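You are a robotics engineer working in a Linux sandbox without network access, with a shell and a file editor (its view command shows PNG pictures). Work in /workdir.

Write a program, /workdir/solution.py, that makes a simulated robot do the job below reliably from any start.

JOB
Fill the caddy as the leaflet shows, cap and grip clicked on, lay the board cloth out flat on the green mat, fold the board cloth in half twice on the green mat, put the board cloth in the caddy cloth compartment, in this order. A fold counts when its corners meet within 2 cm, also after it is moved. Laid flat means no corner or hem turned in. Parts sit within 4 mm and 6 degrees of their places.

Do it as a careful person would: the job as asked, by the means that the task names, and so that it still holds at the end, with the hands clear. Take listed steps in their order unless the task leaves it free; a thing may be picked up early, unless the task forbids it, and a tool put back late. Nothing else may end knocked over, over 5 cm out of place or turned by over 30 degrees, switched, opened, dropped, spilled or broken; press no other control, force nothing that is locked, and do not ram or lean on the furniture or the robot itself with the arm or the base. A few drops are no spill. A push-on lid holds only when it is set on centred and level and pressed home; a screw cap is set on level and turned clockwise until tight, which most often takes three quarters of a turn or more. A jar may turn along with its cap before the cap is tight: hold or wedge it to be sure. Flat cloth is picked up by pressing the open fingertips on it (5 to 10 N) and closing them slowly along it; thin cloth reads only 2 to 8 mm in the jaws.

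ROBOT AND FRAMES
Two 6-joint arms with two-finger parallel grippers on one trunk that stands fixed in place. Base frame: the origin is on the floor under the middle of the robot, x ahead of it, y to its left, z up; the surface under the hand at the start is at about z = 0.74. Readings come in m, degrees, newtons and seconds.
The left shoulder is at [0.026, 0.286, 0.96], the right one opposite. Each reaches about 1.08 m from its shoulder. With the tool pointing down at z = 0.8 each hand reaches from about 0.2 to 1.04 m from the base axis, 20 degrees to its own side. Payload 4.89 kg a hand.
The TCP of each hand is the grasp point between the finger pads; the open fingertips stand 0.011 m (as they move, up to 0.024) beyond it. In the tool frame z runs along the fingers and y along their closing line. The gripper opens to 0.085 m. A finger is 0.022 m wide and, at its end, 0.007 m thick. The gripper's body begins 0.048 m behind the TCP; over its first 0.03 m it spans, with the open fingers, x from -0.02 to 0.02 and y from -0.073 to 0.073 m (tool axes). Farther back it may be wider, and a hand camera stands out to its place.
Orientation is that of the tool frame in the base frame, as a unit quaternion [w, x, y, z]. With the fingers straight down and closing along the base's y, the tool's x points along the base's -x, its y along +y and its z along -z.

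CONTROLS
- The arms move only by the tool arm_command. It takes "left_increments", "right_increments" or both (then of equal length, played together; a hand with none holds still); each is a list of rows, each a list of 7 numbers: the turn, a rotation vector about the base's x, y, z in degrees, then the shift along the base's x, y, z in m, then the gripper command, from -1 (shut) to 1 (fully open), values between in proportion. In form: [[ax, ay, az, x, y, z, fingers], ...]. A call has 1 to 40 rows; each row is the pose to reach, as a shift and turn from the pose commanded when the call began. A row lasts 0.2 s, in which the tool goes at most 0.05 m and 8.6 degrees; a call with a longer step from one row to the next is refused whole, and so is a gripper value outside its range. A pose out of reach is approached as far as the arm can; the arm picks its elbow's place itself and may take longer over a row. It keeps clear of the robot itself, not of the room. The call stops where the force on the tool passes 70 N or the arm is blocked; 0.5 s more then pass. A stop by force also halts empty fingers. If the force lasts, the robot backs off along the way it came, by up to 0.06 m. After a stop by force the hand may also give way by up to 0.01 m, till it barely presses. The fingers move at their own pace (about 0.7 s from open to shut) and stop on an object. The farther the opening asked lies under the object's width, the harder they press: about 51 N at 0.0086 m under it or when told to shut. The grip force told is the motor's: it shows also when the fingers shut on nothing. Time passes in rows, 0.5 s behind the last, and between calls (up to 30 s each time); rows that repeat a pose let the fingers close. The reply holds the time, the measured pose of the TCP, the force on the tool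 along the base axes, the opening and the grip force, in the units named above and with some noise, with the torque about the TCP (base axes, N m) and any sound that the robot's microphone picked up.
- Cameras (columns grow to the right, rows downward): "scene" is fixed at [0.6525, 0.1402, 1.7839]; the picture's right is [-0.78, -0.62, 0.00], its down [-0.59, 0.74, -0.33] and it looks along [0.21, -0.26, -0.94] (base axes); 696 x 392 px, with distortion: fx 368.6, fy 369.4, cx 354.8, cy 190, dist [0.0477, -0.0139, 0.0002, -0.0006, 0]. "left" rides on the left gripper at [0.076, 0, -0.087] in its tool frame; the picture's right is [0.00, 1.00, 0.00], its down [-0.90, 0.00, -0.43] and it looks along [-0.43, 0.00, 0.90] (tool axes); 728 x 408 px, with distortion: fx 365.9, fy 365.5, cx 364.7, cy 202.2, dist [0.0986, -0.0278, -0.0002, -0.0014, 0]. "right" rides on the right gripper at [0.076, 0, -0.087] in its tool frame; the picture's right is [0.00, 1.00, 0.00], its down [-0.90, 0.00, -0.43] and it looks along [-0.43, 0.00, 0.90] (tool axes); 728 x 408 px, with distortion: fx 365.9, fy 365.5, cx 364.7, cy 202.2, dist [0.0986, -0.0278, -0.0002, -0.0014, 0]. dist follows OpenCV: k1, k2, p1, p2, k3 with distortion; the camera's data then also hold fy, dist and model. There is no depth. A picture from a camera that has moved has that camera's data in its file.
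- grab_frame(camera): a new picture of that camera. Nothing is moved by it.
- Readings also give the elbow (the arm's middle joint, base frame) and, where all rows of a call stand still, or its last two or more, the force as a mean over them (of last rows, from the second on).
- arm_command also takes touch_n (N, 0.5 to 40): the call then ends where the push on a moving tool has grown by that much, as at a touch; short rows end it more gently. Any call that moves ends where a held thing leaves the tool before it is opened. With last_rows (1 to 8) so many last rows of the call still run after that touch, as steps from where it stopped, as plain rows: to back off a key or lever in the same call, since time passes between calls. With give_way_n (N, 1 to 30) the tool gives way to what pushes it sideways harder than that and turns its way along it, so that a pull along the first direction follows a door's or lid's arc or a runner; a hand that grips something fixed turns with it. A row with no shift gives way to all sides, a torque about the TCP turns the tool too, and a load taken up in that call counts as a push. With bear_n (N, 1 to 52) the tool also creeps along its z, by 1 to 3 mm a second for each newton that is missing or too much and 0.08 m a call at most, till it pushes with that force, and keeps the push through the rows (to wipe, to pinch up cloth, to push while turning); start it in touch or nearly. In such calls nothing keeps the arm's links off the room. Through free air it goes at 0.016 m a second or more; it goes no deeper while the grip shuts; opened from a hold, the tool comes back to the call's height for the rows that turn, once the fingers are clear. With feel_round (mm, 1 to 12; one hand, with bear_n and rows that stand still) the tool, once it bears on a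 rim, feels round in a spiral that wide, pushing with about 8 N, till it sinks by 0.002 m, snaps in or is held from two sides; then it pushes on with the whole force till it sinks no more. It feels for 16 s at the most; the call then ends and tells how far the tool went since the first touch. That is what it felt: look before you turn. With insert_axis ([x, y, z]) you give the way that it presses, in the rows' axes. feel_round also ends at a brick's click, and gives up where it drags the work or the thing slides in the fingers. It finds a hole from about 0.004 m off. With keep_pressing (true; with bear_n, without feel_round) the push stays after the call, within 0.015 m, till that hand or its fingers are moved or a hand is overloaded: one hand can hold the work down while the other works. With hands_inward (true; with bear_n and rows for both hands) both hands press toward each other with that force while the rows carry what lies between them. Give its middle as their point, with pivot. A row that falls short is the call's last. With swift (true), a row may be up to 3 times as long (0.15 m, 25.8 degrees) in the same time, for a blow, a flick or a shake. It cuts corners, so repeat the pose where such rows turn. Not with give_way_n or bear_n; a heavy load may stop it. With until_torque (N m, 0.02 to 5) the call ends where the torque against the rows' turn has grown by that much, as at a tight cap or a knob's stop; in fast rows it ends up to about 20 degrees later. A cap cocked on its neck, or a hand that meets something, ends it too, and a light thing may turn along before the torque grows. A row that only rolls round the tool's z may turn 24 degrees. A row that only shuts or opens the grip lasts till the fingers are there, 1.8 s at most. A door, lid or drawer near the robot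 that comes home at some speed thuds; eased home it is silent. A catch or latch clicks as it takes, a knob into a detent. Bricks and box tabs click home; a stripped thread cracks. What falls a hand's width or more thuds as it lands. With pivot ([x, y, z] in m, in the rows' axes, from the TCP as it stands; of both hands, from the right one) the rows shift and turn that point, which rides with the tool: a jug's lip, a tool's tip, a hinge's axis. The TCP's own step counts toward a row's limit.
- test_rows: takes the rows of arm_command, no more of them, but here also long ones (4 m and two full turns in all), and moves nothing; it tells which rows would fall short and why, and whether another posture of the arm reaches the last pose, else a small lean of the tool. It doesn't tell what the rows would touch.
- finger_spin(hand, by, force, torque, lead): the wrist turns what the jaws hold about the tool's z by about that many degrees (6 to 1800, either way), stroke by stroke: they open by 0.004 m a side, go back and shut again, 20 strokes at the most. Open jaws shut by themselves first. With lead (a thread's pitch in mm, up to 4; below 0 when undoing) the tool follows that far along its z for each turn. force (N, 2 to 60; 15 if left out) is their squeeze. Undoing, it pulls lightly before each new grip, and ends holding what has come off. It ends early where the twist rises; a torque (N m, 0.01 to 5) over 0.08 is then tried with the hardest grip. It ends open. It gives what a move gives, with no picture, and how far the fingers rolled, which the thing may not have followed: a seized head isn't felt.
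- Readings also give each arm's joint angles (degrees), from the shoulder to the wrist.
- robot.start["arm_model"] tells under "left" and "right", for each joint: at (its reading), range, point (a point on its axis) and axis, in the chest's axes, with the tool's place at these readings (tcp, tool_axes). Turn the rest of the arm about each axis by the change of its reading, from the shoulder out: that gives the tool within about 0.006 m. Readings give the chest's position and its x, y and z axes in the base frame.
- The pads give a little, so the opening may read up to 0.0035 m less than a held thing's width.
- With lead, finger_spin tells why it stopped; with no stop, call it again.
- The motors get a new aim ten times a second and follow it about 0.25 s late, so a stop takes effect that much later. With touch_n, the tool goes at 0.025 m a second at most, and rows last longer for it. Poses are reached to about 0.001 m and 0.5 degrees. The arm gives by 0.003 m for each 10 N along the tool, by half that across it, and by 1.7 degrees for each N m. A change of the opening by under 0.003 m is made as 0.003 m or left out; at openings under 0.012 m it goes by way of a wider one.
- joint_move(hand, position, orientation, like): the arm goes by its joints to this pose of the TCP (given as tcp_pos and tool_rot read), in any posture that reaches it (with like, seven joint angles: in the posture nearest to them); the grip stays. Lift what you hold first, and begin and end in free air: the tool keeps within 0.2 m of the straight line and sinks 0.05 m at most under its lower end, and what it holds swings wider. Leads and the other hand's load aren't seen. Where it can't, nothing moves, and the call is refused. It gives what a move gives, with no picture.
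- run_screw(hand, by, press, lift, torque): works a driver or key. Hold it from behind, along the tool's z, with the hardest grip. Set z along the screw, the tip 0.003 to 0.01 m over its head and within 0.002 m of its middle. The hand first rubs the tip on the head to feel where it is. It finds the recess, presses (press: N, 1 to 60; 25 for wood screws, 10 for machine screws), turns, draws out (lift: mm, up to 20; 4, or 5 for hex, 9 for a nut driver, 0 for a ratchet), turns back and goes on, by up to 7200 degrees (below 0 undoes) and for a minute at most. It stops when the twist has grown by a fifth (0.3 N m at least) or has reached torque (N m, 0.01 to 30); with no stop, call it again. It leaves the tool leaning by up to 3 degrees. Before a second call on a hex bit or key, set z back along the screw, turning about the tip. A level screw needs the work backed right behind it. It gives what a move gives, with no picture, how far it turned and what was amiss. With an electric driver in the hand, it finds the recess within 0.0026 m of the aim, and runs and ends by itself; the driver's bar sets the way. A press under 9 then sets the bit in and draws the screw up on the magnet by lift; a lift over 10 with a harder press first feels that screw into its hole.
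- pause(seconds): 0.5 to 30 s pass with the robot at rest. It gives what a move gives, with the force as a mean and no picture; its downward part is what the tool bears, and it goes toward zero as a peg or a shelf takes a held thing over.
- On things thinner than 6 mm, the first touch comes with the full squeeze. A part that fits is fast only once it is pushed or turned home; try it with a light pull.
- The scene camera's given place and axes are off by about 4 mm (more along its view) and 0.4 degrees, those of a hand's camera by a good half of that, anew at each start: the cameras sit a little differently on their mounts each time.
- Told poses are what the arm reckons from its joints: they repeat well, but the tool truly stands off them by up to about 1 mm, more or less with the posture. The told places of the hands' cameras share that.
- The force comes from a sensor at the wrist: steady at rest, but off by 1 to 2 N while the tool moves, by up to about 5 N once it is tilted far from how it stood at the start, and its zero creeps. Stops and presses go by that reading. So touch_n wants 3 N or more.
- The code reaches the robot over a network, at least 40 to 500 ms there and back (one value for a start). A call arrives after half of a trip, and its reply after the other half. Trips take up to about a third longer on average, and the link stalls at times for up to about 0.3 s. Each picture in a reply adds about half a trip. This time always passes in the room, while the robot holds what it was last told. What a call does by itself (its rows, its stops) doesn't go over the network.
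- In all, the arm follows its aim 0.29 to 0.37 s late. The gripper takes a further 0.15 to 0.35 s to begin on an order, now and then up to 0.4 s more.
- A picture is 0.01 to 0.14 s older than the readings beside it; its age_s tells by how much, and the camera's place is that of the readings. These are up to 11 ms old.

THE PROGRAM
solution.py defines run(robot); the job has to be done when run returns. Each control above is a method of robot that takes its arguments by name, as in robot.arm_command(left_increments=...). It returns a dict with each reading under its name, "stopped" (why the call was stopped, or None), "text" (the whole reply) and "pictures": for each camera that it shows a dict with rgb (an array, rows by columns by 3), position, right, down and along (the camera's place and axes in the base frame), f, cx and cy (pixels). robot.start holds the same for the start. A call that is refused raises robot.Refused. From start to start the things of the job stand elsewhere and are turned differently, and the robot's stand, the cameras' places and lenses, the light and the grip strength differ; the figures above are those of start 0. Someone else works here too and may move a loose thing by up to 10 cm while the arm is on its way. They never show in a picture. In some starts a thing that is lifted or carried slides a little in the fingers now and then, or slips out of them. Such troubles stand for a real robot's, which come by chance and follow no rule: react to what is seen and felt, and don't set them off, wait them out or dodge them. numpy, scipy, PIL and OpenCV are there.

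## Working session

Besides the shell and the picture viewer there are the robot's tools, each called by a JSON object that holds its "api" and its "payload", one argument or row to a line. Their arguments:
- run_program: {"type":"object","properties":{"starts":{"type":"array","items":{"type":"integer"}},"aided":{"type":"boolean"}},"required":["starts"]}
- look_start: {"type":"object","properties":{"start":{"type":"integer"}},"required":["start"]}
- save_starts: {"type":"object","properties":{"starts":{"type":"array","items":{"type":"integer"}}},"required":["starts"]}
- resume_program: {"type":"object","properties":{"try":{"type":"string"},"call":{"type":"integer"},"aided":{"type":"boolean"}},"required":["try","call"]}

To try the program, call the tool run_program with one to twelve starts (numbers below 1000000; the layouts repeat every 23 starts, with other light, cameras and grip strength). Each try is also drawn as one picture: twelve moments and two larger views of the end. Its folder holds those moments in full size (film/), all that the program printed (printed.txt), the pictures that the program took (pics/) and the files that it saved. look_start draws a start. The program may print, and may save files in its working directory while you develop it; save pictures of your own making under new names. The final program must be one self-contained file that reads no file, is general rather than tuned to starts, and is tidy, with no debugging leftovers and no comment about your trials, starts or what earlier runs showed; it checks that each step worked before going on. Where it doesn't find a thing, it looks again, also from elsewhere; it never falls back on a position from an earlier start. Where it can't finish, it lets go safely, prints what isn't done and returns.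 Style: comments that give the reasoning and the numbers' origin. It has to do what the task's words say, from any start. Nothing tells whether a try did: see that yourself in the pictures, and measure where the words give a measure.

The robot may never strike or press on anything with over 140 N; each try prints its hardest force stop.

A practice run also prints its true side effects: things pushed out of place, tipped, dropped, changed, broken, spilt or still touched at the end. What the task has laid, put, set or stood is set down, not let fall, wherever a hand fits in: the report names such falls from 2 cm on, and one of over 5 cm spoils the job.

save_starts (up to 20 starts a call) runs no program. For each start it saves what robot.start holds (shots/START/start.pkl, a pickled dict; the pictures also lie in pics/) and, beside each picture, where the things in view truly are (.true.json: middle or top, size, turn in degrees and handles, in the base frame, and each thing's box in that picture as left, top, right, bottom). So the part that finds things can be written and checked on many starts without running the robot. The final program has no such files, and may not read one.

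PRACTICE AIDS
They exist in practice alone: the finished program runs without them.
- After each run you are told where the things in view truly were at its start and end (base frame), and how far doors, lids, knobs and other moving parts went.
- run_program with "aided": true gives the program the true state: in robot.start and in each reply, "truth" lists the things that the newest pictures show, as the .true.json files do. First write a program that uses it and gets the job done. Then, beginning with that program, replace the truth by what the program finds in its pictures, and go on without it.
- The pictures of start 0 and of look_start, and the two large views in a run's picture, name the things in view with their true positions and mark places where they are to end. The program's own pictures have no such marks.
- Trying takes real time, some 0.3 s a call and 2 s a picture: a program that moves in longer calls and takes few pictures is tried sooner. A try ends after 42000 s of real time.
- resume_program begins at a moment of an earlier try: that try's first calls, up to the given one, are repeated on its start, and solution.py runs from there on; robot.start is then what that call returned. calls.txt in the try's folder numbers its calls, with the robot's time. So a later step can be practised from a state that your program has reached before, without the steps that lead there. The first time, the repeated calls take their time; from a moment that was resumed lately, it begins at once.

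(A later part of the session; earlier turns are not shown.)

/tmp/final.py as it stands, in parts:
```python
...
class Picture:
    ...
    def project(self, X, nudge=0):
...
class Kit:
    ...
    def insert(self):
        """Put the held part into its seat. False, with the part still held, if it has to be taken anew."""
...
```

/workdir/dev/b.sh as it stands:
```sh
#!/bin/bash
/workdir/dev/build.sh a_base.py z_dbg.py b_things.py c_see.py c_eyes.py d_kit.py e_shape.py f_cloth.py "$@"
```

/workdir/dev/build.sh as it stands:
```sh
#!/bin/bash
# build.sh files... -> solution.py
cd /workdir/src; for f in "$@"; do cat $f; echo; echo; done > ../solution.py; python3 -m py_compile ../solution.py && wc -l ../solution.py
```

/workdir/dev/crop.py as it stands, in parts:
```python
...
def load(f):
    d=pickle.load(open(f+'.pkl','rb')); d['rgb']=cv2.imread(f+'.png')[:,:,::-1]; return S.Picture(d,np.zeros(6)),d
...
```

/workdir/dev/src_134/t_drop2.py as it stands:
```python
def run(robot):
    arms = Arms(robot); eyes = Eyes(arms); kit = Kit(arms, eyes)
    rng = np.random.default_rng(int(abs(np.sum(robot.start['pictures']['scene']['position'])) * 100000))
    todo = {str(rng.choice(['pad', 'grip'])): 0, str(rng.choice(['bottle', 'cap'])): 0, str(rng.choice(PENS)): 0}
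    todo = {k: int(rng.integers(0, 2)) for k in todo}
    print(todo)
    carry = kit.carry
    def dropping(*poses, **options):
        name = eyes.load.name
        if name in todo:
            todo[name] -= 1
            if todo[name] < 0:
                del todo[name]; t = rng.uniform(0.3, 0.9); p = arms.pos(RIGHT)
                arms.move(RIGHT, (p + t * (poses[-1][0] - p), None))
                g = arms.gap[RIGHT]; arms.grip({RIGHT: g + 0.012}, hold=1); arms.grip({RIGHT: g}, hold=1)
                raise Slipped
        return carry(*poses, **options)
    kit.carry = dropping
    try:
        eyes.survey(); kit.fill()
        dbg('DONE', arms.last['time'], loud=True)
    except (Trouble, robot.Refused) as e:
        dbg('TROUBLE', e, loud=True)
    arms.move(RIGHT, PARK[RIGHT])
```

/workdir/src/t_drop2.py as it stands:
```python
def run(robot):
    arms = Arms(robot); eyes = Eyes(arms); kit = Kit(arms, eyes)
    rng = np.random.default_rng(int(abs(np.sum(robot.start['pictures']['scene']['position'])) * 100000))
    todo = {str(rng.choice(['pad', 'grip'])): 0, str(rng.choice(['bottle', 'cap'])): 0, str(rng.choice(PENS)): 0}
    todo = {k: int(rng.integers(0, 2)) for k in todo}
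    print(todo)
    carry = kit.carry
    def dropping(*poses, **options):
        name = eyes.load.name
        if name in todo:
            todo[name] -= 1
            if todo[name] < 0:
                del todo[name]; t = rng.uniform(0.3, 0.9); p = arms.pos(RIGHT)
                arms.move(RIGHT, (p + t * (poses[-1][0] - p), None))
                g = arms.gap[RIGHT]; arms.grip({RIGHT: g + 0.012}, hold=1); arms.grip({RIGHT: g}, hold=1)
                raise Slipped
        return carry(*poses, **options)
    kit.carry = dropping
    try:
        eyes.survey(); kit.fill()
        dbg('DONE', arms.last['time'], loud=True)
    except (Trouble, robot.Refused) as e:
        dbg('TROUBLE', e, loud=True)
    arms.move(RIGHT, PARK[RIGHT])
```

```bash
cd /workdir; sed -n 381,729p src/f_cloth.py
```

```text
                        for out, up in ((0, 0.0045), (0, 0.0045), (1, 0.0045), (1, 0))]
                 for hand in HANDS}, step=0.006, hold=2)
        self.rise(*HANDS)

    def iron(self, corner):
        """Flatten a kinked corner: drawn inward, a tip that is bent down unrolls; then it is pressed."""
        arms, quad = self.arms, self.seen.quad
        hand, other = (LEFT, RIGHT) if corner in (NEAR_LEFT, FAR_LEFT) else (RIGHT, LEFT)
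        out = unit(quad[corner] - quad.mean(0))
        xy = quad[corner] - 0.024 * out + [FINGER, 0]
        self.park(other)
        self.touch({hand: (xy, self.orientation(hand, [xy + 0.015 * out], [0], range(30, 46, 3), 0))}, 0, over=0.025)
        stops = [(-0.008, 0), (-0.008, 0.004), (-0.008, 0.004), (0.006, 0.004), (0.006, 0), (0.006, 0), (0.013, 0)]
        arms.move(hand, *[(arms.pos(hand) + at(by * out, up), None) for by, up in stops], step=0.004, hold=2)
        self.rise(hand)

    def on_mat(self):
        return self.eyes.on_mat(np.c_[self.seen.quad, np.full(4, MAT_Z)], 0).all()

    def spread(self):
        """Make the move that its outline calls for, until it lies on the mat as a full square."""
        self.look(self.whereabouts() if self.seen is None else [0.78, self.y], 0.45)
        lays, force, ironed, near_misses = 0, 3, False, 0
        while self.arms.last['time'] < PATIENCE:
            seen, target = self.seen, np.array([0.78, self.y])
            # Blur and a tip's droop take up to 0.007 off a corner, and a hem waves by as much.
            slack = np.interp(near_misses, [6, 14], [0, 0.0025])
            whole, sharp = abs(seen.sides - CLOTH) < 0.009, seen.missing < 0.007 + slack
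            # The near corners will be hidden by the first fold, which turns a kinked one in.
            sharp[:2] = seen.missing[:2] < (0.0065 + slack if ironed else 0.0042)
            lies_open = whole.all() and seen.dent < 0.0075 and self.on_mat()
            if lies_open and sharp.all():
                return
            near_misses += lies_open
            try:
                if lies_open and not ironed and seen.missing.max() < 0.013:
                    ironed = True
                    dbg('IRON', np.flatnonzero(~sharp))  #DBG
                    for corner in np.flatnonzero(~sharp):
                        self.iron(corner)
                elif whole[2] and sharp[2:].all() and seen.quad[2:, 0].max() < 0.87 and seen.area > 0.055:
                    dbg('DRAW')  #DBG
                    force, ironed = min(force + 2, 9), False    # the fingers may have slid on it the time before
                    self.draw_onto_mat(force)
                elif grips := lays < 5 and (self.hem_grips() or self.end_grips()):
                    lays += 1 if seen.area > 0.06 else 0.5
                    dbg('HANG', norm(grips[LEFT][0] - grips[RIGHT][0]))  #DBG
                    self.hang_and_lay(grips)
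                elif not self.tried and seen.middle[1] > self.y:
                    target = seen.middle
                    target = self.open_out()
                else:
                    lays, target = 0, seen.middle
                    target = self.shake_out()
            except Spoilt:
                dbg('spoilt')  #DBG
                self.settle()
            self.look(target, 0.52)
        raise Trouble('no attempt has come out neat')

    # ---- folding

    def lay(self, pair, y, length, end, spin):
        """Lay what hangs double from the hands onto the mat, toward the robot.

        Its corners flare by up to 50 mm, and those that point ahead would be turned under.
        So they first brush a long way over the mat, until they all trail.
        """
        touch = MAT_Z + length
        self.carry(pair.poses(0.97, y, touch + 0.03, 45, spin), step=0.02, hold=3, ease=True)
        self.truth('turned' if spin else 'hung', 'scene')  #DBG
        self.carry(pair.ways([(x, y, z, 45, spin) for x, z in [
            (0.97, touch - 0.005), (0.94, touch - 0.017), (end + 0.11, touch - 0.034), (end + 0.07, touch - 0.06),
            (end + 0.03, 0.777), (end, 0.76 if spin else 0.753)]]), step=0.015, hold=1)
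        self.truth('laid' if spin else 'laid1', 'scene')  #DBG

    def fold_once(self):
        """Lift it by both ends of its middle line, so that it hangs double, and lay it down."""
        quad, y = self.seen.quad, self.y
        ends = {LEFT: quad[[NEAR_LEFT, FAR_LEFT]].mean(0), RIGHT: quad[[NEAR_RIGHT, FAR_RIGHT]].mean(0)}
        across = unit(ends[LEFT] - ends[RIGHT])
        spots = {hand: ends[hand] + SIDE[hand] * 0.02 * across for hand in HANDS}
        lean = next(lean for lean in range(10, 40, 2) if in_reach(RIGHT, *tips(at(spots[RIGHT], 0.9), tool(90, lean))))
        self.touch({hand: (spots[hand], tool(bearing(SIDE[hand] * across), lean)) for hand in HANDS}, BITE)
        self.pinch(HANDS)
        pair = Pair.abreast(norm(self.fingertips(LEFT) - self.fingertips(RIGHT)), 90, lean)
        self.carry(pair.ways([(quad[:, 0].mean() + 0.02, y, 0.85), (0.87, y, 0.9)]), step=0.02)
        self.lay(pair, y, 0.14, 0.7, 0)
        self.let_go(0.025, self.along_fingers())
        self.look([0.77, y], 0.42)
        dbg('FOLD1', np.round(self.truth('fold1') or [], 3)[:2])  #DBG
        whole = abs(self.seen.sides - [CLOTH, 0.148] * 2) - self.leeway < [0.012, 0.007] * 2
        if not (whole.all() and self.seen.missing[2:].max() < 0.008 + self.leeway and self.on_mat()):
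            raise Spoilt

    def bare_lower_hem(self, hem, out, R):
        """Push the upper layer back a little. Returns where the lower one ends, and how much of it shows."""
        arms = self.arms
        for push in (0.008, 0.01, 0.012, 0.015, 0.018, 0.022, None):   # it springs back by about half
            arms.move(LEFT, (arms.pos(LEFT) + 0.012 * UP, None),
                      tips(at(hem + 0.003 * out, MAT_Z + 0.013), R, BITE), hold=2)
            hem, strip = bared_strip(self.eyes.snap(LEFT), hem, out)
            dbg('  strip', hem, strip, loud=LAB); self.truth('bared')  #DBG
            if 0.0038 < strip < 0.012:
                return hem, strip
            if push is None or strip >= 0.012:
                raise Spoilt
            self.touch({LEFT: (hem - (strip + 0.014 - FINGER) * out, R)}, BITE, distance=0.025)
            arms.shift(LEFT, at((strip - push) * out, 0), step=0.003, hold=1, **self.pressing(5))

    def pinch_hems(self, hem, out):
        """Fingers that press on two layers pinch only the upper one; a ridge in the lower one raises both."""
        arms, R = self.arms, tool(bearing(-out), -3)
        arms.gap[LEFT] = BITE
        arms.travel(LEFT, hovering(hem, R, BITE))
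        hem, strip = self.bare_lower_hem(hem, out, R)
        edge, leaning = hem - min(0.0008 + strip / 2, 0.005) * out, tool(bearing(-out), -40)
        xy, z = edge + FINGER * heading(40)[0] * out, FINGER * heading(40)[1]
        arms.move(LEFT, tips(at(xy, MAT_Z + z + 0.008), leaning, BITE), hold=1)
        arms.move(LEFT, tips(at(xy, TABLE + z - 0.005), leaning, BITE), touch_n=4)
        self.pinch([LEFT], 0.0055)
        dbg('  ridge', arms.opening(LEFT), loud=LAB); self.truth('ridge', LEFT)  #DBG
        arms.shift(LEFT, 0.005 * UP, step=0.003)
        arms.grip({LEFT: 0.03}, rows=2)
        # The ridge stays standing, and is taken anew with the hand upright, out of the other one's way.
        inside = hem - (strip + 0.012) * out
        arms.move(LEFT, (arms.pos(LEFT) + 0.015 * UP, None), tips(at(inside, MAT_Z + 0.022), R, 0.03),
                  tips(at(inside, MAT_Z + 0.0055), R, 0.01), step=0.01, hold=1)
        arms.grip({LEFT: 0}, rows=4, hold=2)
        dbg('  regrip', arms.opening(LEFT), arms.force(LEFT), loud=LAB); self.truth('regrip', LEFT)  #DBG
        if arms.opening(LEFT) < 0.0033 - self.leeway / 4:    # a ridge of both layers reads 0.0035 or more
            raise Spoilt

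    def fold_again(self):
        """Lift it by both ends of its short middle line, turn it, and lay it down."""
        arms, quad = self.arms, self.seen.quad
        middle, out = quad.mean(0), unit(quad[2:].mean(0) - quad[:2].mean(0))
        crease, R = self.seen.crossing(middle, -out), tool(bearing(out), 25)
        self.pinch_hems(self.seen.crossing(middle, out), out)
        gap = arms.gap[RIGHT] = 0.036
        # The right hand comes in low, because its wrist would meet the left one on the way down.
        arms.travel(RIGHT, hovering(crease - 0.05 * out - [0, 0.1], R, gap),
                    hovering(crease - 0.02 * out, R, gap, 0.05))
        self.touch({RIGHT: (crease + 0.021 * out, R)}, gap, over=0.02, distance=0.035)
        self.pinch([RIGHT])
        self.truth('pinched', LEFT)  #DBG
        ends = {hand: self.fingertips(hand) for hand in HANDS}
        middle, back = (ends[LEFT] + ends[RIGHT]) / 2, rz(-bearing(out))
        pair = Pair({hand: (back @ (ends[hand] - middle) + [SIDE[hand] * 0.001, 0, 0], back @ arms.rot(hand))
                     for hand in HANDS})
        # As far right as the mat and the caddy allow, since the right arm has the longer way.
        y = np.clip(self.eyes.things['caddy'].p[1] + 0.37, self.y - 0.07, self.y + 0.07)
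        self.carry(pair.poses(*middle[:2], 0.9, 0, bearing(out)), step=0.02, hold=2)
        self.carry(pair.ways([(*(middle[:2] + share * ([0.88, y] - middle[:2])), 0.9, 15 * share, 90 * share)
                              for share in np.arange(1, 7) / 6]))
        self.lay(pair, y, 0.135, 0.69, 90)
        self.let_go(0.025, {hand: 0.04 * unit([-1, 0, 1]) for hand in HANDS})
        self.tag = 'FOLD2'  #DBG
        self.neaten([0.77, y])
        if not self.on_mat():
            raise Spoilt

    def inspect(self, target, floor, way):
        """Measure the corners of the twice folded cloth, which are on its far side (`way` 1) or near side (-1).

        Returns the hand that looked, the top corner, how far that falls short on the left, and how far
        any two corners are apart.
        """
        hand, mirror = self.look(target, 0.3, floor + 0.004), np.array([way, 1, 1])
        seen = self.seen
        tag = self.tag; d = self.truth(tag)  #DBG
        if seen.area > 0.0255 or (abs(seen.sides - 0.148) > 0.025).any():
            dbg(tag, 'gross')  #DBG
            raise Spoilt
        corner = at(seen.quad[FAR_LEFT if way > 0 else NEAR_LEFT], TABLE)
        above, beyond = (self.eyes.look(hand, corner + [way * out, out, 0], 90 + 45 * way, 0.3).mirrored(mirror)
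                         for out in (0.03, 0.12))
        # From beyond the corner the camera looks into the gaps between the layers.
        near, z = (corner * mirror)[:2], floor + 0.002
        top, outer = top_corner([above, beyond], near, z), outermost(beyond, near, z)
        # The bottom corner is hidden, but layers that have slid apart make the outline larger than
        # half the cloth and its rounded crease, by half as much.
        apart = max(norm(outer - top).max(), gape(beyond, outer[1]), 2 * (max(seen.spans(way)) - 0.151))
        dbg('VIEW', _N[0] - 1, hand, floor, corner)  #DBG
        dbg(tag, '%.0f' % self.arms.last['time'], 'est %.0f' % (1000 * apart), ((top - outer.max(0)) * 1000).round().astype(int), (1000 * np.array([*seen.spans(way), gape(beyond, outer[1])])).round().astype(int), 'true %.0f' % (1000 * d[-1]) if d else '', loud=LAB)  #DBG
        return hand, top * mirror, outer[:, 1].max() - top[1], apart

    def neaten(self, target):
        """Make sure that the corners meet. If the upper half lies askew, stroke it to the left.

        A stroke away from the spine would only draw the bottom layer back by as much.
        """
        arms = self.arms
        for strokes in range(3):
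            hand, top, short, apart = self.inspect(target, MAT_Z, 1)
            if apart < NEAT - 0.001 or short < 0.0065 or strokes == 2:
                break
            stroke = [0, min(short + 0.002, 0.016), 0]      # it springs back a little
            self.touch({hand: (top[:2] + [FINGER - 0.025, -0.025], tool(0, 20))}, 0, over=0.03, distance=0.1)
            arms.move(hand, arms.pose(hand), (arms.pos(hand) + stroke, None), step=0.003, hold=2, **self.pressing(3.5))
            self.rise(hand)
        if apart > NEAT + self.leeway:
            raise Spoilt

    # ---- stowing

    def spine(self, pair):
        """The middle of the folded cloth's near side in y, and for each hand its x there."""
        xs, ys = self.seen.quad[:2].T
        y = ys.mean() - 0.004
        return y, {hand: np.interp(y + place[1], ys, xs) for hand, (place, _) in pair.hands.items()}

    def pull_off_mat(self):
        """Pull the folded cloth along its diagonal, by the corner where both creases meet.

        Only there are all four layers tied together. One finger pushes against the corner's side
        while the other stands still on top, so that it rises in a ruck between them.
        """
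        arms, gap, roll = self.arms, BITE, 12
        xy, R = self.seen.inside(NEAR_RIGHT, 0.016, gap / 2 - 0.007), tool(0, 0, roll)
        self.park(LEFT)
        self.touch({RIGHT: (xy, R)}, gap, over=0.022)
        push = np.array([0, gap / 2 - 0.003, 0.002 + tip(0) - tip(gap) - gap / 2 * heading(roll)[1]])
        shares = np.minimum(np.arange(1, 12) / 8, 1)
        arms.send({RIGHT: [(arms.pos(RIGHT) + share * push, R) for share in shares]}, {RIGHT: gap * (1 - shares)})
        dbg('  scooped', [arms.opening(RIGHT)], arms.force(RIGHT), loud=LAB); self.truth('scooped', RIGHT)  #DBG
        way = (TABLE_EDGE - 0.02 - self.seen.quad[NEAR_RIGHT, 0]) * np.array([1, 0.92]) * self.holding(RIGHT)
        arms.move(RIGHT, *[(arms.pos(RIGHT) + at(share * way, up), R)
                           for share, up in ((0, 0.005), (1, 0.005), (1, 0.015))], step=0.012, hold=1)
        self.truth('pulled', RIGHT)  #DBG
        arms.grip({RIGHT: 0.05}, rows=2, hold=1)    # let go in the air, the ruck springs open
        self.rise(RIGHT)
        self.look(self.seen.middle + way, 0.3, MAT_Z + 0.004)
        self.truth('let'); dbg('  let', self.seen.quad[:2].ravel(), loud=LAB)  #DBG

    def slide_out(self):
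        """Press on it where it lies on the bare table, and draw it on.

        Its layers cling to each other (friction 0.45) better than to the table (0.23), so it
        slides as a whole. On the mat (0.65) it would be pulled apart.
        """
        arms, pair = self.arms, Pair.abreast(0.11, 90, 9)
        y, spine = self.spine(pair)
        arms.go(Pair.abreast(0.22, 90, 15).poses(0.63, y, 0.93))
        bare = self.eyes.mat.p[0] - MAT_HALF[0] - 0.006
        self.touch({hand: ([min(spine[hand] + 0.04, bare), y + place[1]], ry(-18) @ R)
                    for hand, (place, R) in pair.hands.items()}, 0, over=0.025)
        arms.go({hand: [(arms.pos(hand) - [share * min(spine[hand] - (TABLE_EDGE - 0.022), 0.04), 0, 0], None)
                        for share in (0, 0, 1)] for hand in HANDS}, step=0.008, hold=2, **self.pressing(7))
        dbg('  slid', np.array([*spine.values()]), [arms.force(h) for h in HANDS], loud=LAB)  #DBG
        self.rise(*HANDS)
        self.look([0.64, y], 0.3, MAT_Z + 0.004)
        self.truth('slid')  #DBG

    def pull_to_edge(self):
        """Bring the folded cloth's spine out over the table's edge, where a finger gets under it."""
        for _ in range(5):
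            spine = self.seen.quad[:2, 0].max()
            if spine < TABLE_EDGE - 0.011:
                return
            if spine > 0.63:
                self.pull_off_mat()
            else:
                self.slide_out()
        raise Spoilt

    def take_spine(self, pair):
        """Come at the overhanging spine from behind, raise it on the lower fingers, and close on all four layers."""
        arms, (y, spine) = self.arms, self.spine(pair)
        depth = min(0.008, TABLE_EDGE - 0.005 - max(spine.values()))

        def ways(*stops):
            return {hand: [pair.poses(spine[hand] + depth + ahead, y, z, tilt)[hand] for ahead, z, tilt in stops]
                    for hand in HANDS}

        dbg('  spine', np.array([*spine.values()]))  #DBG
        arms.gap.update({LEFT: 0.05, RIGHT: 0.05})
        arms.go(Pair.abreast(0.22, 90, 11).poses(0.56, y, 0.95, 40))
        arms.go(ways((-0.03, 0.8, 65), (-0.03, 0.745, 65), (0, 0.743, 65)), step=0.025, hold=1)
        for tilt in (63, 45, 68):   # the spine's round back can prop the jaws open, but not at every tilt
            arms.grip({LEFT: 0.014, RIGHT: 0.014}, rows=3, hold=1)
            arms.go(ways((0.006, 0.756, tilt)), step=0.01, hold=1)
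            arms.grip({LEFT: 0, RIGHT: 0}, rows=3, hold=4)
            if max(map(arms.opening, HANDS)) < 0.0055:
                break
            dbg('PROPPED', [arms.opening(h) for h in HANDS], loud=LAB)  #DBG
        self.truth('faces', LEFT)  #DBG
        dbg('  faces', [arms.opening(h) for h in HANDS], [arms.force(h) for h in HANDS])  #DBG
        if not all(map(self.holding, HANDS)):
            raise Spoilt
        self.carry(pair.ways([(0.59, y, 0.78, 35), (0.63, y, 0.85, 30), (0.68, y, 0.92, 20)]), step=0.02, hold=2)

    def stow(self):
        """Lift the folded cloth by its spine, and draw it over the caddy's near wall into the compartment.

        That way its corners trail; lowered from above, they would be turned under on the slippery floor.
        """
        self.pull_to_edge()
        self.tag = 'edge'  #DBG
        self.neaten(self.seen.middle)
        self.pull_to_edge()
        self.park(LEFT)
        self.kit.see_caddy()
        self.kit.park_caddy()
        self.park(RIGHT)
        pair = Pair.abreast(0.118, 90, 11)
        self.take_spine(pair)
        self.truth('taken', 'scene')  #DBG
        x, y = self.eyes.things['caddy'].place(COMPARTMENT)[:2] - [0, 0.003]
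        wall = x - 0.099
        self.carry(pair.poses(wall + 0.03, y, 0.93, 10), step=0.03, hold=2, ease=True)
        self.truth('over', LEFT)  #DBG
        self.carry(pair.ways([(wall + ahead, y, z, tilt) for ahead, z, tilt in [
            (-0.05, 0.93, 10), (-0.05, 0.88, 5), (-0.045, 0.8, 0), (0.015, 0.792, -15), (0.055, 0.76, -12),
            (0.105, 0.757, -2), (0.152, 0.757, 6)]]), step=0.013, hold=1)
        self.truth('dragged', LEFT)  #DBG
        # The far fingers stroke the spine down as they leave.
        self.arms.grip({LEFT: 0.018, RIGHT: 0.018}, rows=2)
        self.arms.go(pair.poses(wall + 0.172, y, 0.757, 12), step=0.006, hold=1)
        self.rise(*HANDS)
        self.tag = 'STOWED'  #DBG
        if self.inspect([x, y], TABLE + CADDY_FLOOR, -1)[3] > NEAT + self.leeway:
            raise Spoilt

    def put_away(self):
        """Spread, fold and stow it. A fold cannot be mended, so after any fault it is spread out anew."""
        self.calibrate()
        troubles = 0
        for attempt in itertools.count():
            self.leeway = np.interp(attempt, [6, 16], [0, 0.02 - NEAT])
            try:
                self.spread()
                dbg('FLAT %.0f' % self.arms.last['time'])  #DBG
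                self.fold_once()
                self.fold_again()
                self.stow()
                dbg('ACCEPTED')  #DBG
                if self.arms.last['time'] < LOOP: continue  #DBG
                print(f'The cloth is folded and stowed, at attempt {attempt + 1}.')
                return
            except Spoilt:
                dbg('SPOILT')  #DBG
                self.settle()
            except (Trouble, self.arms.robot.Refused) as trouble:
                troubles += 1
                if troubles > 3 or self.arms.last['time'] > PATIENCE:
                    raise
                print(f'Looking again, because {trouble}.')
                self.settle()
```

```bash
cd /workdir; dev/b.sh t_drop2.py; nproc; free -g
```

```text
2561 ../solution.py
2
               total        used        free      shared  buff/cache   available
Mem:               3           0           3           0           0           3
Swap:              0           0           0
```

{"api": "run_program", "payload": {
  "starts": [333,335,342],
  "aided": true
}}

```text
start 333: the program ran to its end; ended at 646 s after 298 calls; force stops 0; side effects: none; picture: runs/135_start333/film.png
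truly, at the start (base frame, m): kit caddy middle [0.781, -0.127, 0.76], turned 167.0 degrees; kit pen middle [0.945, -0.428, 0.812], turned -90.0 degrees; kit pen middle [0.945, -0.336, 0.812], turned -90.0 degrees; kit pen middle [0.945, -0.474, 0.812], turned -90.0 degrees; kit pen middle [0.945, -0.382, 0.812], turned -90.0 degrees; cleaner bottle middle [0.87, -0.523, 0.798], turned -34.0 degrees; eraser pad middle [0.756, -0.466, 0.751], turned 89.0 degrees; spray cap middle [0.966, -0.162, 0.755], turned -58.0 degrees; eraser grip middle [1.066, -0.376, 0.751], turned -135.0 degrees; board cloth middle [0.834, 0.303, 0.76], its own corners [[0.743, 0.262, 0.743], [0.836, 0.3, 0.741], [0.885, 0.395, 0.749], [0.846, 0.228, 0.743]], 23% lying open; green mat top [0.835, 0.108, 0.742], turned -90.0 degrees; caddy cloth compartment top [0.793, -0.076, 0.746], turned 167.0 degrees
truly, at the end (base frame, m): kit caddy middle [0.782, -0.127, 0.76], turned 167.0 degrees; kit pen middle [0.832, -0.276, 0.812], turned -57.0 degrees; kit pen middle [0.797, -0.268, 0.812], turned -60.0 degrees; kit pen middle [0.762, -0.261, 0.812], turned -76.0 degrees; kit pen middle [0.727, -0.253, 0.812], turned -82.0 degrees; cleaner bottle middle [0.687, -0.213, 0.804], turned -8.0 degrees; eraser pad middle [0.798, -0.214, 0.783], turned 168.0 degrees; spray cap middle [0.687, -0.214, 0.852], turned -49.0 degrees; eraser grip middle [0.798, -0.214, 0.798], turned 168.0 degrees; board cloth middle [0.834, 0.303, 0.76], its own corners [[0.743, 0.262, 0.743], [0.836, 0.3, 0.741], [0.885, 0.395, 0.749], [0.846, 0.228, 0.743]], 23% lying open; green mat top [0.835, 0.108, 0.742], turned -90.0 degrees; caddy cloth compartment top [0.793, -0.076, 0.746], turned 167.0 degrees
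{'pad': 0, 'cap': 1, 'black pen': 1}
Looking again, because the pad has slipped.
   found pad [ 0.7608 -0.4665  0.74  ] 1.0000
Looking again, because the cap has slipped.
   found cap [ 0.7794 -0.1344  0.7585] 0.0028
FLIP cap 0.9566 0.0995
MOVED cap True
MOVED cap True
Looking again, because the black pen has slipped.
   found black pen [ 0.8741 -0.3374  0.745 ] 1.0000
DONE 641.7000

start 335: the program ran to its end; ended at 488 s after 263 calls; force stops 0; side effects: none; picture: runs/135_start335/film.png
truly, at the start (base frame, m): kit caddy middle [0.765, -0.077, 0.76], turned -157.0 degrees; kit pen middle [0.945, -0.428, 0.812], turned -90.0 degrees; kit pen middle [0.945, -0.336, 0.812], turned -90.0 degrees; kit pen middle [0.945, -0.474, 0.812], turned -90.0 degrees; kit pen middle [0.945, -0.382, 0.812], turned -90.0 degrees; cleaner bottle middle [0.974, -0.558, 0.798], turned 176.0 degrees; eraser pad middle [0.7, -0.323, 0.751], turned -18.0 degrees; spray cap middle [0.797, -0.525, 0.755], turned -133.0 degrees; eraser grip middle [0.837, -0.413, 0.751], turned 146.0 degrees; board cloth middle [0.836, 0.305, 0.762], its own corners [[0.749, 0.251, 0.743], [0.848, 0.287, 0.741], [0.877, 0.395, 0.743], [0.868, 0.23, 0.743]], 19% lying open; green mat top [0.835, 0.108, 0.742], turned -90.0 degrees; caddy cloth compartment top [0.744, -0.029, 0.746], turned -157.0 degrees
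truly, at the end (base frame, m): kit caddy middle [0.765, -0.077, 0.76], turned -157.0 degrees; kit pen middle [0.892, -0.169, 0.813], turned -67.0 degrees; kit pen middle [0.859, -0.183, 0.813], turned -26.0 degrees; kit pen middle [0.826, -0.197, 0.813], turned -68.0 degrees; kit pen middle [0.793, -0.211, 0.812], turned -71.0 degrees; cleaner bottle middle [0.738, -0.203, 0.804], turned 138.0 degrees; eraser pad middle [0.829, -0.138, 0.784], turned 23.0 degrees; spray cap middle [0.738, -0.203, 0.852], turned -106.0 degrees; eraser grip middle [0.829, -0.138, 0.798], turned -157.0 degrees; board cloth middle [0.836, 0.305, 0.762], its own corners [[0.749, 0.251, 0.743], [0.848, 0.287, 0.741], [0.877, 0.395, 0.743], [0.868, 0.23, 0.743]], 19% lying open; green mat top [0.835, 0.108, 0.742], turned -90.0 degrees; caddy cloth compartment top [0.745, -0.029, 0.746], turned -157.0 degrees
{'pad': 1, 'bottle': 1, 'black pen': 1}
Looking again, because the pad has slipped.
   found pad [ 0.7864 -0.151   0.7777] 0.9986
Looking again, because the bottle has slipped.
   found bottle [ 0.8391 -0.4233  0.7588] 0.0043
Looking again, because the black pen has slipped.
   found black pen [ 0.9153 -0.2909  0.745 ] 1.0000
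  felt black pen 7 [-0.0048 -0.0027  0.0046] [ 0.39 -1.59  4.97] 0.0157
DONE 484.4000

start 342: the program ran to its end; ended at 1049 s after 606 calls; force stops 0; side effects: none; picture: runs/135_start342/film.png
truly, at the start (base frame, m): kit caddy middle [0.876, -0.032, 0.76], turned -152.0 degrees; kit pen middle [0.945, -0.428, 0.812], turned -90.0 degrees; kit pen middle [0.945, -0.336, 0.812], turned -90.0 degrees; kit pen middle [0.945, -0.474, 0.812], turned -90.0 degrees; kit pen middle [0.945, -0.382, 0.812], turned -90.0 degrees; cleaner bottle middle [1.022, -0.536, 0.798], turned -98.0 degrees; eraser pad middle [0.681, -0.345, 0.751], turned 91.0 degrees; spray cap middle [0.875, -0.475, 0.755], turned 24.0 degrees; eraser grip middle [0.797, -0.384, 0.751], turned 154.0 degrees; board cloth middle [0.835, 0.378, 0.76], its own corners [[0.767, 0.287, 0.741], [0.861, 0.357, 0.741], [0.846, 0.514, 0.741], [0.879, 0.317, 0.75]], 21% lying open; green mat top [0.835, 0.108, 0.742], turned -90.0 degrees; caddy cloth compartment top [0.852, 0.015, 0.747], turned -152.0 degrees
truly, at the end (base frame, m): kit caddy middle [0.797, -0.03, 0.76], turned -152.0 degrees; kit pen middle [0.945, -0.428, 0.812], turned -90.0 degrees; kit pen middle [0.945, -0.336, 0.812], turned -90.0 degrees; kit pen middle [0.945, -0.474, 0.812], turned -90.0 degrees; kit pen middle [0.945, -0.382, 0.812], turned -90.0 degrees; cleaner bottle middle [1.022, -0.536, 0.798], turned -98.0 degrees; eraser pad middle [0.865, -0.086, 0.784], turned 27.0 degrees; spray cap middle [0.875, -0.475, 0.755], turned 24.0 degrees; eraser grip middle [0.804, -0.36, 0.763], turned 161.0 degrees; board cloth middle [0.835, 0.378, 0.76], its own corners [[0.767, 0.287,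 0.741], [0.861, 0.357, 0.741], [0.846, 0.514, 0.741], [0.879, 0.317, 0.75]], 21% lying open; green mat top [0.835, 0.108, 0.742], turned -90.0 degrees; caddy cloth compartment top [0.772, 0.016, 0.747], turned -152.0 degrees
.8022 -0.3665  0.7627] 0.0011
boxed in grip
DRAW OUT [-0.332  -0.9433  0.    ] -0.0050 (np.int64(25), array([0.    , 0.    , 0.1086]), np.float64(0.09203931481838226))
Looking again, because there was no room to take the grip.
   found grip [ 0.7947 -0.388   0.7629] 0.0040
boxed in grip
DRAW OUT [ 0.3329  0.943  -0.    ] -0.0050 (np.int64(8), array([0.    , 0.    , 0.1085]), np.float64(0.09571530967950821))
Looking again, because there was no room to take the grip.
   found grip [ 0.8024 -0.3666  0.763 ] 0.0059
boxed in grip
DRAW OUT [-0.3321 -0.9433  0.    ] -0.0050 (np.int64(8), array([0.    , 0.    , 0.1083]), np.float64(0.09187049956321716))
Looking again, because there was no room to take the grip.
   found grip [ 0.7951 -0.389   0.7627] 0.0031
boxed in grip
DRAW OUT [ 0.332   0.9433 -0.    ] -0.0050 (np.int64(8), array([0.    , 0.    , 0.1087]), np.float64(0.09468187689781189))
Looking again, because there was no room to take the grip.
   found grip [ 0.8017 -0.3678  0.7628] 0.0034
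boxed in grip
DRAW OUT [-0.3325 -0.9431  0.    ] -0.0050 (np.int64(25), array([0.    , 0.    , 0.1086]), np.float64(0.09266437382698059))
Looking again, because there was no room to take the grip.
   found grip [ 0.7939 -0.3891  0.7628] 0.0027
boxed in grip
DRAW OUT [ 0.3326  0.9431 -0.    ] -0.0050 (np.int64(25), array([0.    , 0.    , 0.1085]), np.float64(0.0953220331788063))
Looking again, because there was no room to take the grip.
   found grip [ 0.8017 -0.3682  0.7628] 0.0017
boxed in grip
DRAW OUT [-0.3319 -0.9433  0.    ] -0.0050 (np.int64(25), array([0.    , 0.    , 0.1084]), np.float64(0.09279382021427154))
Looking again, because there was no room to take the grip.
   found grip [ 0.7943 -0.3887  0.7628] 0.0046
boxed in grip
DRAW OUT [ 0.3326  0.9431 -0.    ] -0.0050 (np.int64(8), array([0.    , 0.    , 0.1086]), np.float64(0.0955041527748108))
Looking again, because there was no room to take the grip.
   found grip [ 0.8016 -0.3682  0.7628] 0.0053
boxed in grip
DRAW OUT [-0.3325 -0.9431  0.    ] -0.0050 (np.int64(8), array([0.    , 0.    , 0.1084]), np.float64(0.09284537823200226))
Looking again, because there was no room to take the grip.
   found grip [ 0.7931 -0.3901  0.7629] 0.0001
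boxed in grip
DRAW OUT [ 0.3336  0.9427 -0.    ] -0.0050 (np.int64(8), array([0.    , 0.    , 0.1084]), np.float64(0.09530510306358338))
Looking again, because there was no room to take the grip.
   found grip [ 0.8007 -0.3708  0.7627] -0.0002
TROUBLE the grip is not in its place
```

```bash
cd /workdir; cat > /tmp/w3.py <<'E'
import pickle,glob,sys,cv2,numpy as np
sys.path.insert(0,'/workdir/dev')
from crop import load
tiles=[]
for r,n,k in [('134_start340','pad',16),('134_start341','pad',9),('134_start331','grip',8),('135_start342','grip',8)]:
    for f in sorted(glob.glob(f'runs/{r}/v*.pkl'))[-k:]:
        pic,d=load(f[:-4])
        t=[t for t in d['truth'] if t['name'].endswith(n)]
        if not t: continue
        uv=pic.project(np.array(t[0]['centre']))
        if not (30<uv[0]<700 and 30<uv[1]<380): continue
        im=cv2.getRectSubPix(d['rgb'][:,:,::-1].copy(),(160,160),tuple(map(float,uv)))
        im=cv2.resize(im,(240,240),interpolation=cv2.INTER_CUBIC); cv2.putText(im,r[-3:]+f.split('/')[-1][:4],(5,20),0,0.6,(0,0,255),2); tiles.append(im)
while len(tiles)%7: tiles.append(tiles[0]*0)
cv2.imwrite('/workdir/dev/a.png',np.vstack([np.hstack(tiles[k:k+7]) for k in range(0,len(tiles),7)]))
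E
python3 /tmp/w3.py; sed -n 1,140p src/a_base.py
```

```text
"""Fill the board-care caddy, then spread, fold and stow the board cloth.

The right hand fills the caddy and slides it off the mat; its camera finds each part by
fitting the part's outline to the pictures. Both hands then spread the cloth, fold it twice
by letting it hang double, and draw it into its compartment. Every stage is measured in a
picture, and a cloth that has not come out neat is spread anew.

Lengths are in metres, angles in degrees, forces in newtons, all in the base frame.
A pose is a pair (position, rotation matrix).
"""
import itertools
import re
from collections import Counter, namedtuple
from contextlib import suppress
from copy import copy

import cv2
import numpy as np
from scipy.optimize import linear_sum_assignment
from scipy.spatial.transform import Rotation
np.set_printoptions(precision=4, suppress=True, linewidth=170)  #DBG

LEFT, RIGHT = HANDS = ('left', 'right')
SIDE = {LEFT: -1, RIGHT: 1}
TABLE = 0.74
UP, DOWN = np.array([0., 0., 1.]), [0, 0, -1]


class Trouble(Exception):
    """A step that did not work, even after it was tried again."""


# ---------------------------------------------------------------- geometry

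def unit(v):
    v = np.asarray(v, float)
    return v / np.maximum(np.linalg.norm(v, axis=-1, keepdims=True), 1e-12)


def norm(v):
    return np.linalg.norm(v, axis=-1)


def turn(vector):
    return Rotation.from_rotvec(vector, degrees=True).as_matrix()


def turn_of(R):
    return Rotation.from_matrix(R).as_rotvec(degrees=True)


def rx(angle):
    return turn(np.multiply.outer(angle, [1., 0., 0.]))


def ry(angle):
    return turn(np.multiply.outer(angle, [0., 1., 0.]))


def rz(angle):
    return turn(np.multiply.outer(angle, UP))


def at(xy, z):
    return np.array([xy[0], xy[1], z], float)


def bearing(v):
    return np.degrees(np.arctan2(v[1], v[0]))


def heading(angle):
    return np.array([np.cos(np.radians(angle)), np.sin(np.radians(angle))])


def wrap(angle, period=360):
    return (angle + period / 2) % period - period / 2


def grid(*axes):
    """Every combination of the given values, one to a row."""
    return np.stack(np.meshgrid(*axes, indexing='ij'), -1).reshape(-1, len(axes)).astype(float)


def between(a, b, share):
    """The pose that lies this share of the way from one to the other."""
    return a[0] + share * (b[0] - a[0]), turn(share * turn_of(b[1] @ a[1].T)) @ a[1]


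def tool(spin=0., lean=0., roll=0.):
    """Fingers down, leaning toward the bearing `spin`, with the camera on the side behind."""
    return rz(spin) @ ry(-np.asarray(lean)) @ rx(roll) @ np.diag([-1., 1., -1.])


# ---------------------------------------------------------------- the arms' shape

# From robot.start["arm_model"]: the first joints stand here, upper arm and forearm span 0.817,
# the wrist is set off by 0.134 and 0.1, and the TCP lies 0.242 beyond it.
BASE = {LEFT: np.array([0.06, 0.42, 0.96]), RIGHT: np.array([0.06, -0.42, 0.96])}
MAX_STRETCH, MAX_ROLL = 0.806, 172
CAMERA = np.array([0.076, 0., -0.087])  # in the tool's frame
OPEN, FINGER = 0.085, 0.011     # the widest opening, and half a finger's width


def wrist(hand, p, z):
    """The wrist's centre, the normal of the arm's plane and the middle wrist joint's axis."""
    centre = p - 0.242 * z
    d = centre - BASE[hand]
    offset = np.arcsin(np.minimum(0.134 / np.hypot(d[..., 0], d[..., 1]), 1))
    swing = np.arctan2(d[..., 1], d[..., 0]) - SIDE[hand] * offset
    normal = np.stack([-np.sin(swing), np.cos(swing), 0 * swing], -1)
    return centre, normal, unit(np.cross(z, normal))


def posture(hand, p, R):
    """How far the arm is stretched, and how far its last joint is rolled."""
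    z, x = R[..., 2], R[..., 0]
    centre, normal, axis = wrist(hand, p, z)
    stretch = norm(centre - 0.1 * axis - SIDE[hand] * 0.134 * normal - BASE[hand])
    return stretch, np.degrees(np.arctan2((np.cross(axis, x) * z).sum(-1), -(axis * x).sum(-1)))


def in_reach(hand, p, R):
    stretch, roll = posture(hand, p, R)
    return (stretch < MAX_STRETCH) & (abs(roll) < MAX_ROLL)


def rolled(hand, p, z, roll):
    """The orientation that has its fingers along z and the last joint at that roll."""
    x = turn(-z * roll) @ -wrist(hand, p, z)[2]
    return np.stack([x, np.cross(z, x), z], -1)


def tip(gap):
    """How far the fingertips stand beyond the TCP: they swing on 57 mm links, 11 to 24.5 mm."""
    return -0.0323 + np.sqrt(0.057 ** 2 - (gap / 2 - 0.005) ** 2)


def clearance(hand, p, R, gap, balls):
    """For each pose, the least room between the hand or forearm and the balls (x, y, z, radius)."""
```

View /workdir/dev/a.png

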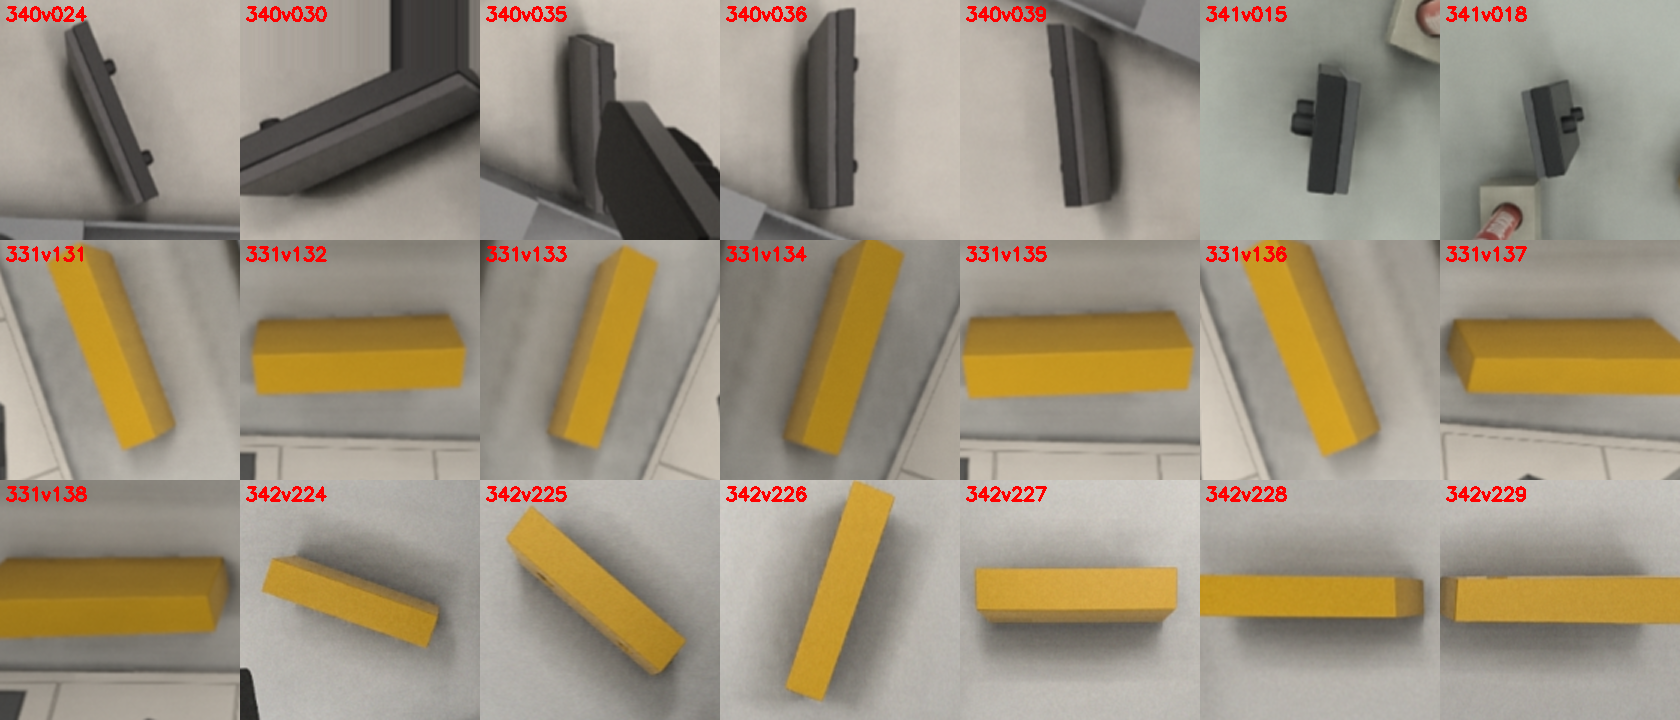

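```bash
cd /workdir; sed -n 140,296p src/a_base.py
```

```text
    """For each pose, the least room between the hand or forearm and the balls (x, y, z, radius)."""
    if not len(balls):
        return np.ones(len(p))
    X = balls[:, :3].astype(np.float32)
    q = ((X - p[:, None]) @ R).astype(np.float32)
    q[..., 1] = abs(q[..., 1])

    def box(low, high):
        return norm(np.maximum(np.maximum(np.float32(low) - q, q - np.float32(high)), 0))

    def link(a, b):
        d, e = X - a[:, None], (b - a)[:, None]
        share = np.clip((d * e).sum(-1) / (e * e).sum(-1), 0, 1)
        return norm(d - share[..., None] * e) - 0.045

    centre, normal, axis = wrist(hand, p, R[..., 2])
    bend = centre - 0.1 * axis
    forearm = bend - SIDE[hand] * 0.134 * normal
    barrel = np.hypot(np.maximum(norm(q[..., :2]) - 0.039, 0),
                      np.maximum(abs(q[..., 2] + 0.18) - 0.105, 0))
    room = np.min([box([-0.011, gap / 2, -0.03], [0.011, gap / 2 + 0.012, tip(gap)]),  # fingers
                   box([-0.02, 0, -0.08], [0.02, gap / 2 + 0.03, -0.03]),              # knuckles
                   box([0.03, 0, -0.125], [0.10, 0.022, -0.07]),                       # camera
                   box([-0.056, 0, -0.128], [0, 0.018, -0.084]),                       # plug box
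                   barrel, link(centre + 0.02 * axis, bend), link(bend, forearm),
                   link(forearm, forearm + 0.2 * unit(BASE[hand] - forearm))], 0)
    return (room - balls[:, 3]).min(1)


def lowest(p, R, gap):
    """The height of the hand's lowest point."""
    corners = np.vstack([grid([-0.011, 0.011], [-gap / 2 - 0.007, gap / 2 + 0.007], [tip(gap)]),
                         grid([-0.02, 0.02], [-gap / 2 - 0.03, gap / 2 + 0.03], [-0.03]),
                         grid([-0.056, 0.10], [-0.022, 0.022], [-0.075]),
                         grid([-0.04, 0.04], [-0.04, 0.04], [-0.08, -0.28])])
    return p[..., 2] + (R[..., 2, :] @ corners.T).min(-1)


# ---------------------------------------------------------------- moving

class Arms:
    """Moves to poses in the base frame, on top of the robot's rows of increments."""

    def __init__(self, robot):
        self.robot, self.last = robot, robot.start
        self.gap = {hand: OPEN for hand in HANDS}   # the openings asked for
        self.heard = ''
        self.rest = {}      # the rows that a stop has left over

    def pos(self, hand):
        return np.array(self.last[hand + '_tcp_pos'])

    def rot(self, hand):
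        return Rotation.from_quat(np.roll(self.last[hand + '_tool_rot'], -1)).as_matrix()

    def pose(self, hand):
        return self.pos(hand), self.rot(hand)

    def opening(self, hand):
        return self.last[hand + '_finger_gap']

    def force(self, hand):
        return np.array(self.last.get(hand + '_mean force', self.last[hand + '_force']))

    def send(self, paths, gaps=None, **options):
        """Play one pose to a row for each hand. True if every row was reached."""
        gaps, done = gaps or {}, 0
        count = len(next(iter(paths.values())))
        finished = True
        while done < count and finished:
            rows = {}
            for hand, path in paths.items():
                p0, R0 = self.pose(hand)
                rows[hand] = []
                for k in range(done, min(done + 40, count)):
                    swing = turn_of(path[k][1] @ R0.T)
                    if norm(swing) > 165:   # a rotation vector would jump at half a turn
                        break
                    gap = gaps[hand][k] if hand in gaps else self.gap[hand]
                    rows[hand].append([*map(float, swing), *map(float, path[k][0] - p0),
                                       float(np.clip(2 * gap / OPEN - 1, -1, 1))])
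            size = min(map(len, rows.values()))
            self.last = self.robot.arm_command(
                **{hand + '_increments': rows[hand][:size] for hand in rows}, **options)
            stop = re.search(r'row (\d+)', self.last['stopped'] or '')
            done += int(stop[1]) - 1 if stop else size
            self.heard += ''.join(line for line in self.last['text'].splitlines() if 'heard' in line)
            finished = not self.last['stopped'] and 'out of reach' not in self.last['text']
            self.tell(options)  #DBG
        self.gap.update({hand: gaps[hand][-1] for hand in gaps})
        self.rest = {hand: path[done:] for hand, path in paths.items()}
        return finished

    def tell(self, options):  #DBG
        for l in self.last['text'].split('\n'):  #DBG
            if 'force on the tool changed' in l or ('touch_n' in options and 'touch' in l and 'sound' not in l): continue  #DBG
            if any(w in l for w in ('reach', 'sound', 'heard', 'stopped', 'click', 'went', 'left the', 'meet')): dbg('   !', self.last['time'], l[:230])  #DBG

    def go(self, ways, step=0.045, hold=0, ease=False, **options):
        """Move each hand through its poses in straight lines, `step` to a row.

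        The last joint's roll is blended, so that it never winds past its end. `hold` rows of
        standing still follow. An orientation of None keeps the one before.
        """
        ways = {hand: [way] if isinstance(way, tuple) else way for hand, way in ways.items()}
        paths = {hand: [] for hand in ways}
        now = {hand: self.pose(hand) for hand in ways}
        for leg in zip(*ways.values()):
            goal = {hand: (np.array(p, float), now[hand][1] if R is None else R)
                    for hand, (p, R) in zip(ways, leg)}
            rolls = {hand: (posture(hand, *now[hand])[1], posture(hand, *goal[hand])[1])
                     for hand in ways}
            count = 1
            for hand in ways:
                length = norm(goal[hand][0] - now[hand][0])
                swing = np.degrees(np.arccos(min(1, now[hand][1][:, 2] @ goal[hand][1][:, 2])))
                # A row may turn by 8.6 degrees; the arm's own swing adds to the roll.
                count = max(count, length / step,
                            (abs(rolls[hand][1] - rolls[hand][0]) + swing) / 7.5 + 15 * length)
            count = int(np.ceil(count * (1.5 if ease else 1)))
            before = now
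            for t in np.arange(1, count + 1) / count:
                t, row = t * t * (3 - 2 * t) if ease else t, {}
                for hand in ways:
                    (p0, R0), (p1, R1), (roll0, roll1) = now[hand], goal[hand], rolls[hand]
                    p, z = p0 + t * (p1 - p0), unit(R0[:, 2] + t * (R1[:, 2] - R0[:, 2]))
                    row[hand] = p, rolled(hand, p, z, roll0 + t * (roll1 - roll0))
                # With the wrist nearly straight, the hand can turn faster still.
                parts = 1 + max(norm(turn_of(row[hand][1] @ before[hand][1].T)) for hand in ways) // 8.2
                for hand in ways:
                    paths[hand] += [between(before[hand], row[hand], k / parts) for k in np.arange(parts) + 1]
                before = row
            now = goal
        return self.send({hand: path + path[-1:] * hold for hand, path in paths.items()}, **options)

    def move(self, hand, *poses, **options):
        return self.go({hand: list(poses)}, **options)

    def travel(self, hand, *poses):
        """Move through free air, and come to rest."""
        if not self.move(hand, *poses, hold=1) and self.last['stopped']:
            raise Trouble(f'the {hand} hand was stopped on its way')

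    def shift(self, hand, by, **options):
        return self.move(hand, (self.pos(hand) + by, None), **options)

    def grip(self, gaps, rows=1, hold=0, **options):
        """Bring the jaws to these openings, evenly over so many rows."""
        steps = {hand: [*np.linspace(self.gap[hand], gap, rows + 1)[1:], *[gap] * hold]
                 for hand, gap in gaps.items()}
        return self.send({hand: [self.pose(hand)] * (rows + hold) for hand in gaps}, steps, **options)

    def picture(self, camera):
        reply = self.robot.grab_frame(camera=camera)
        self.truth = reply.get('truth')  #DBG
        keep(self, reply['pictures'][camera], camera)  #DBG
        return reply['pictures'][camera]
```

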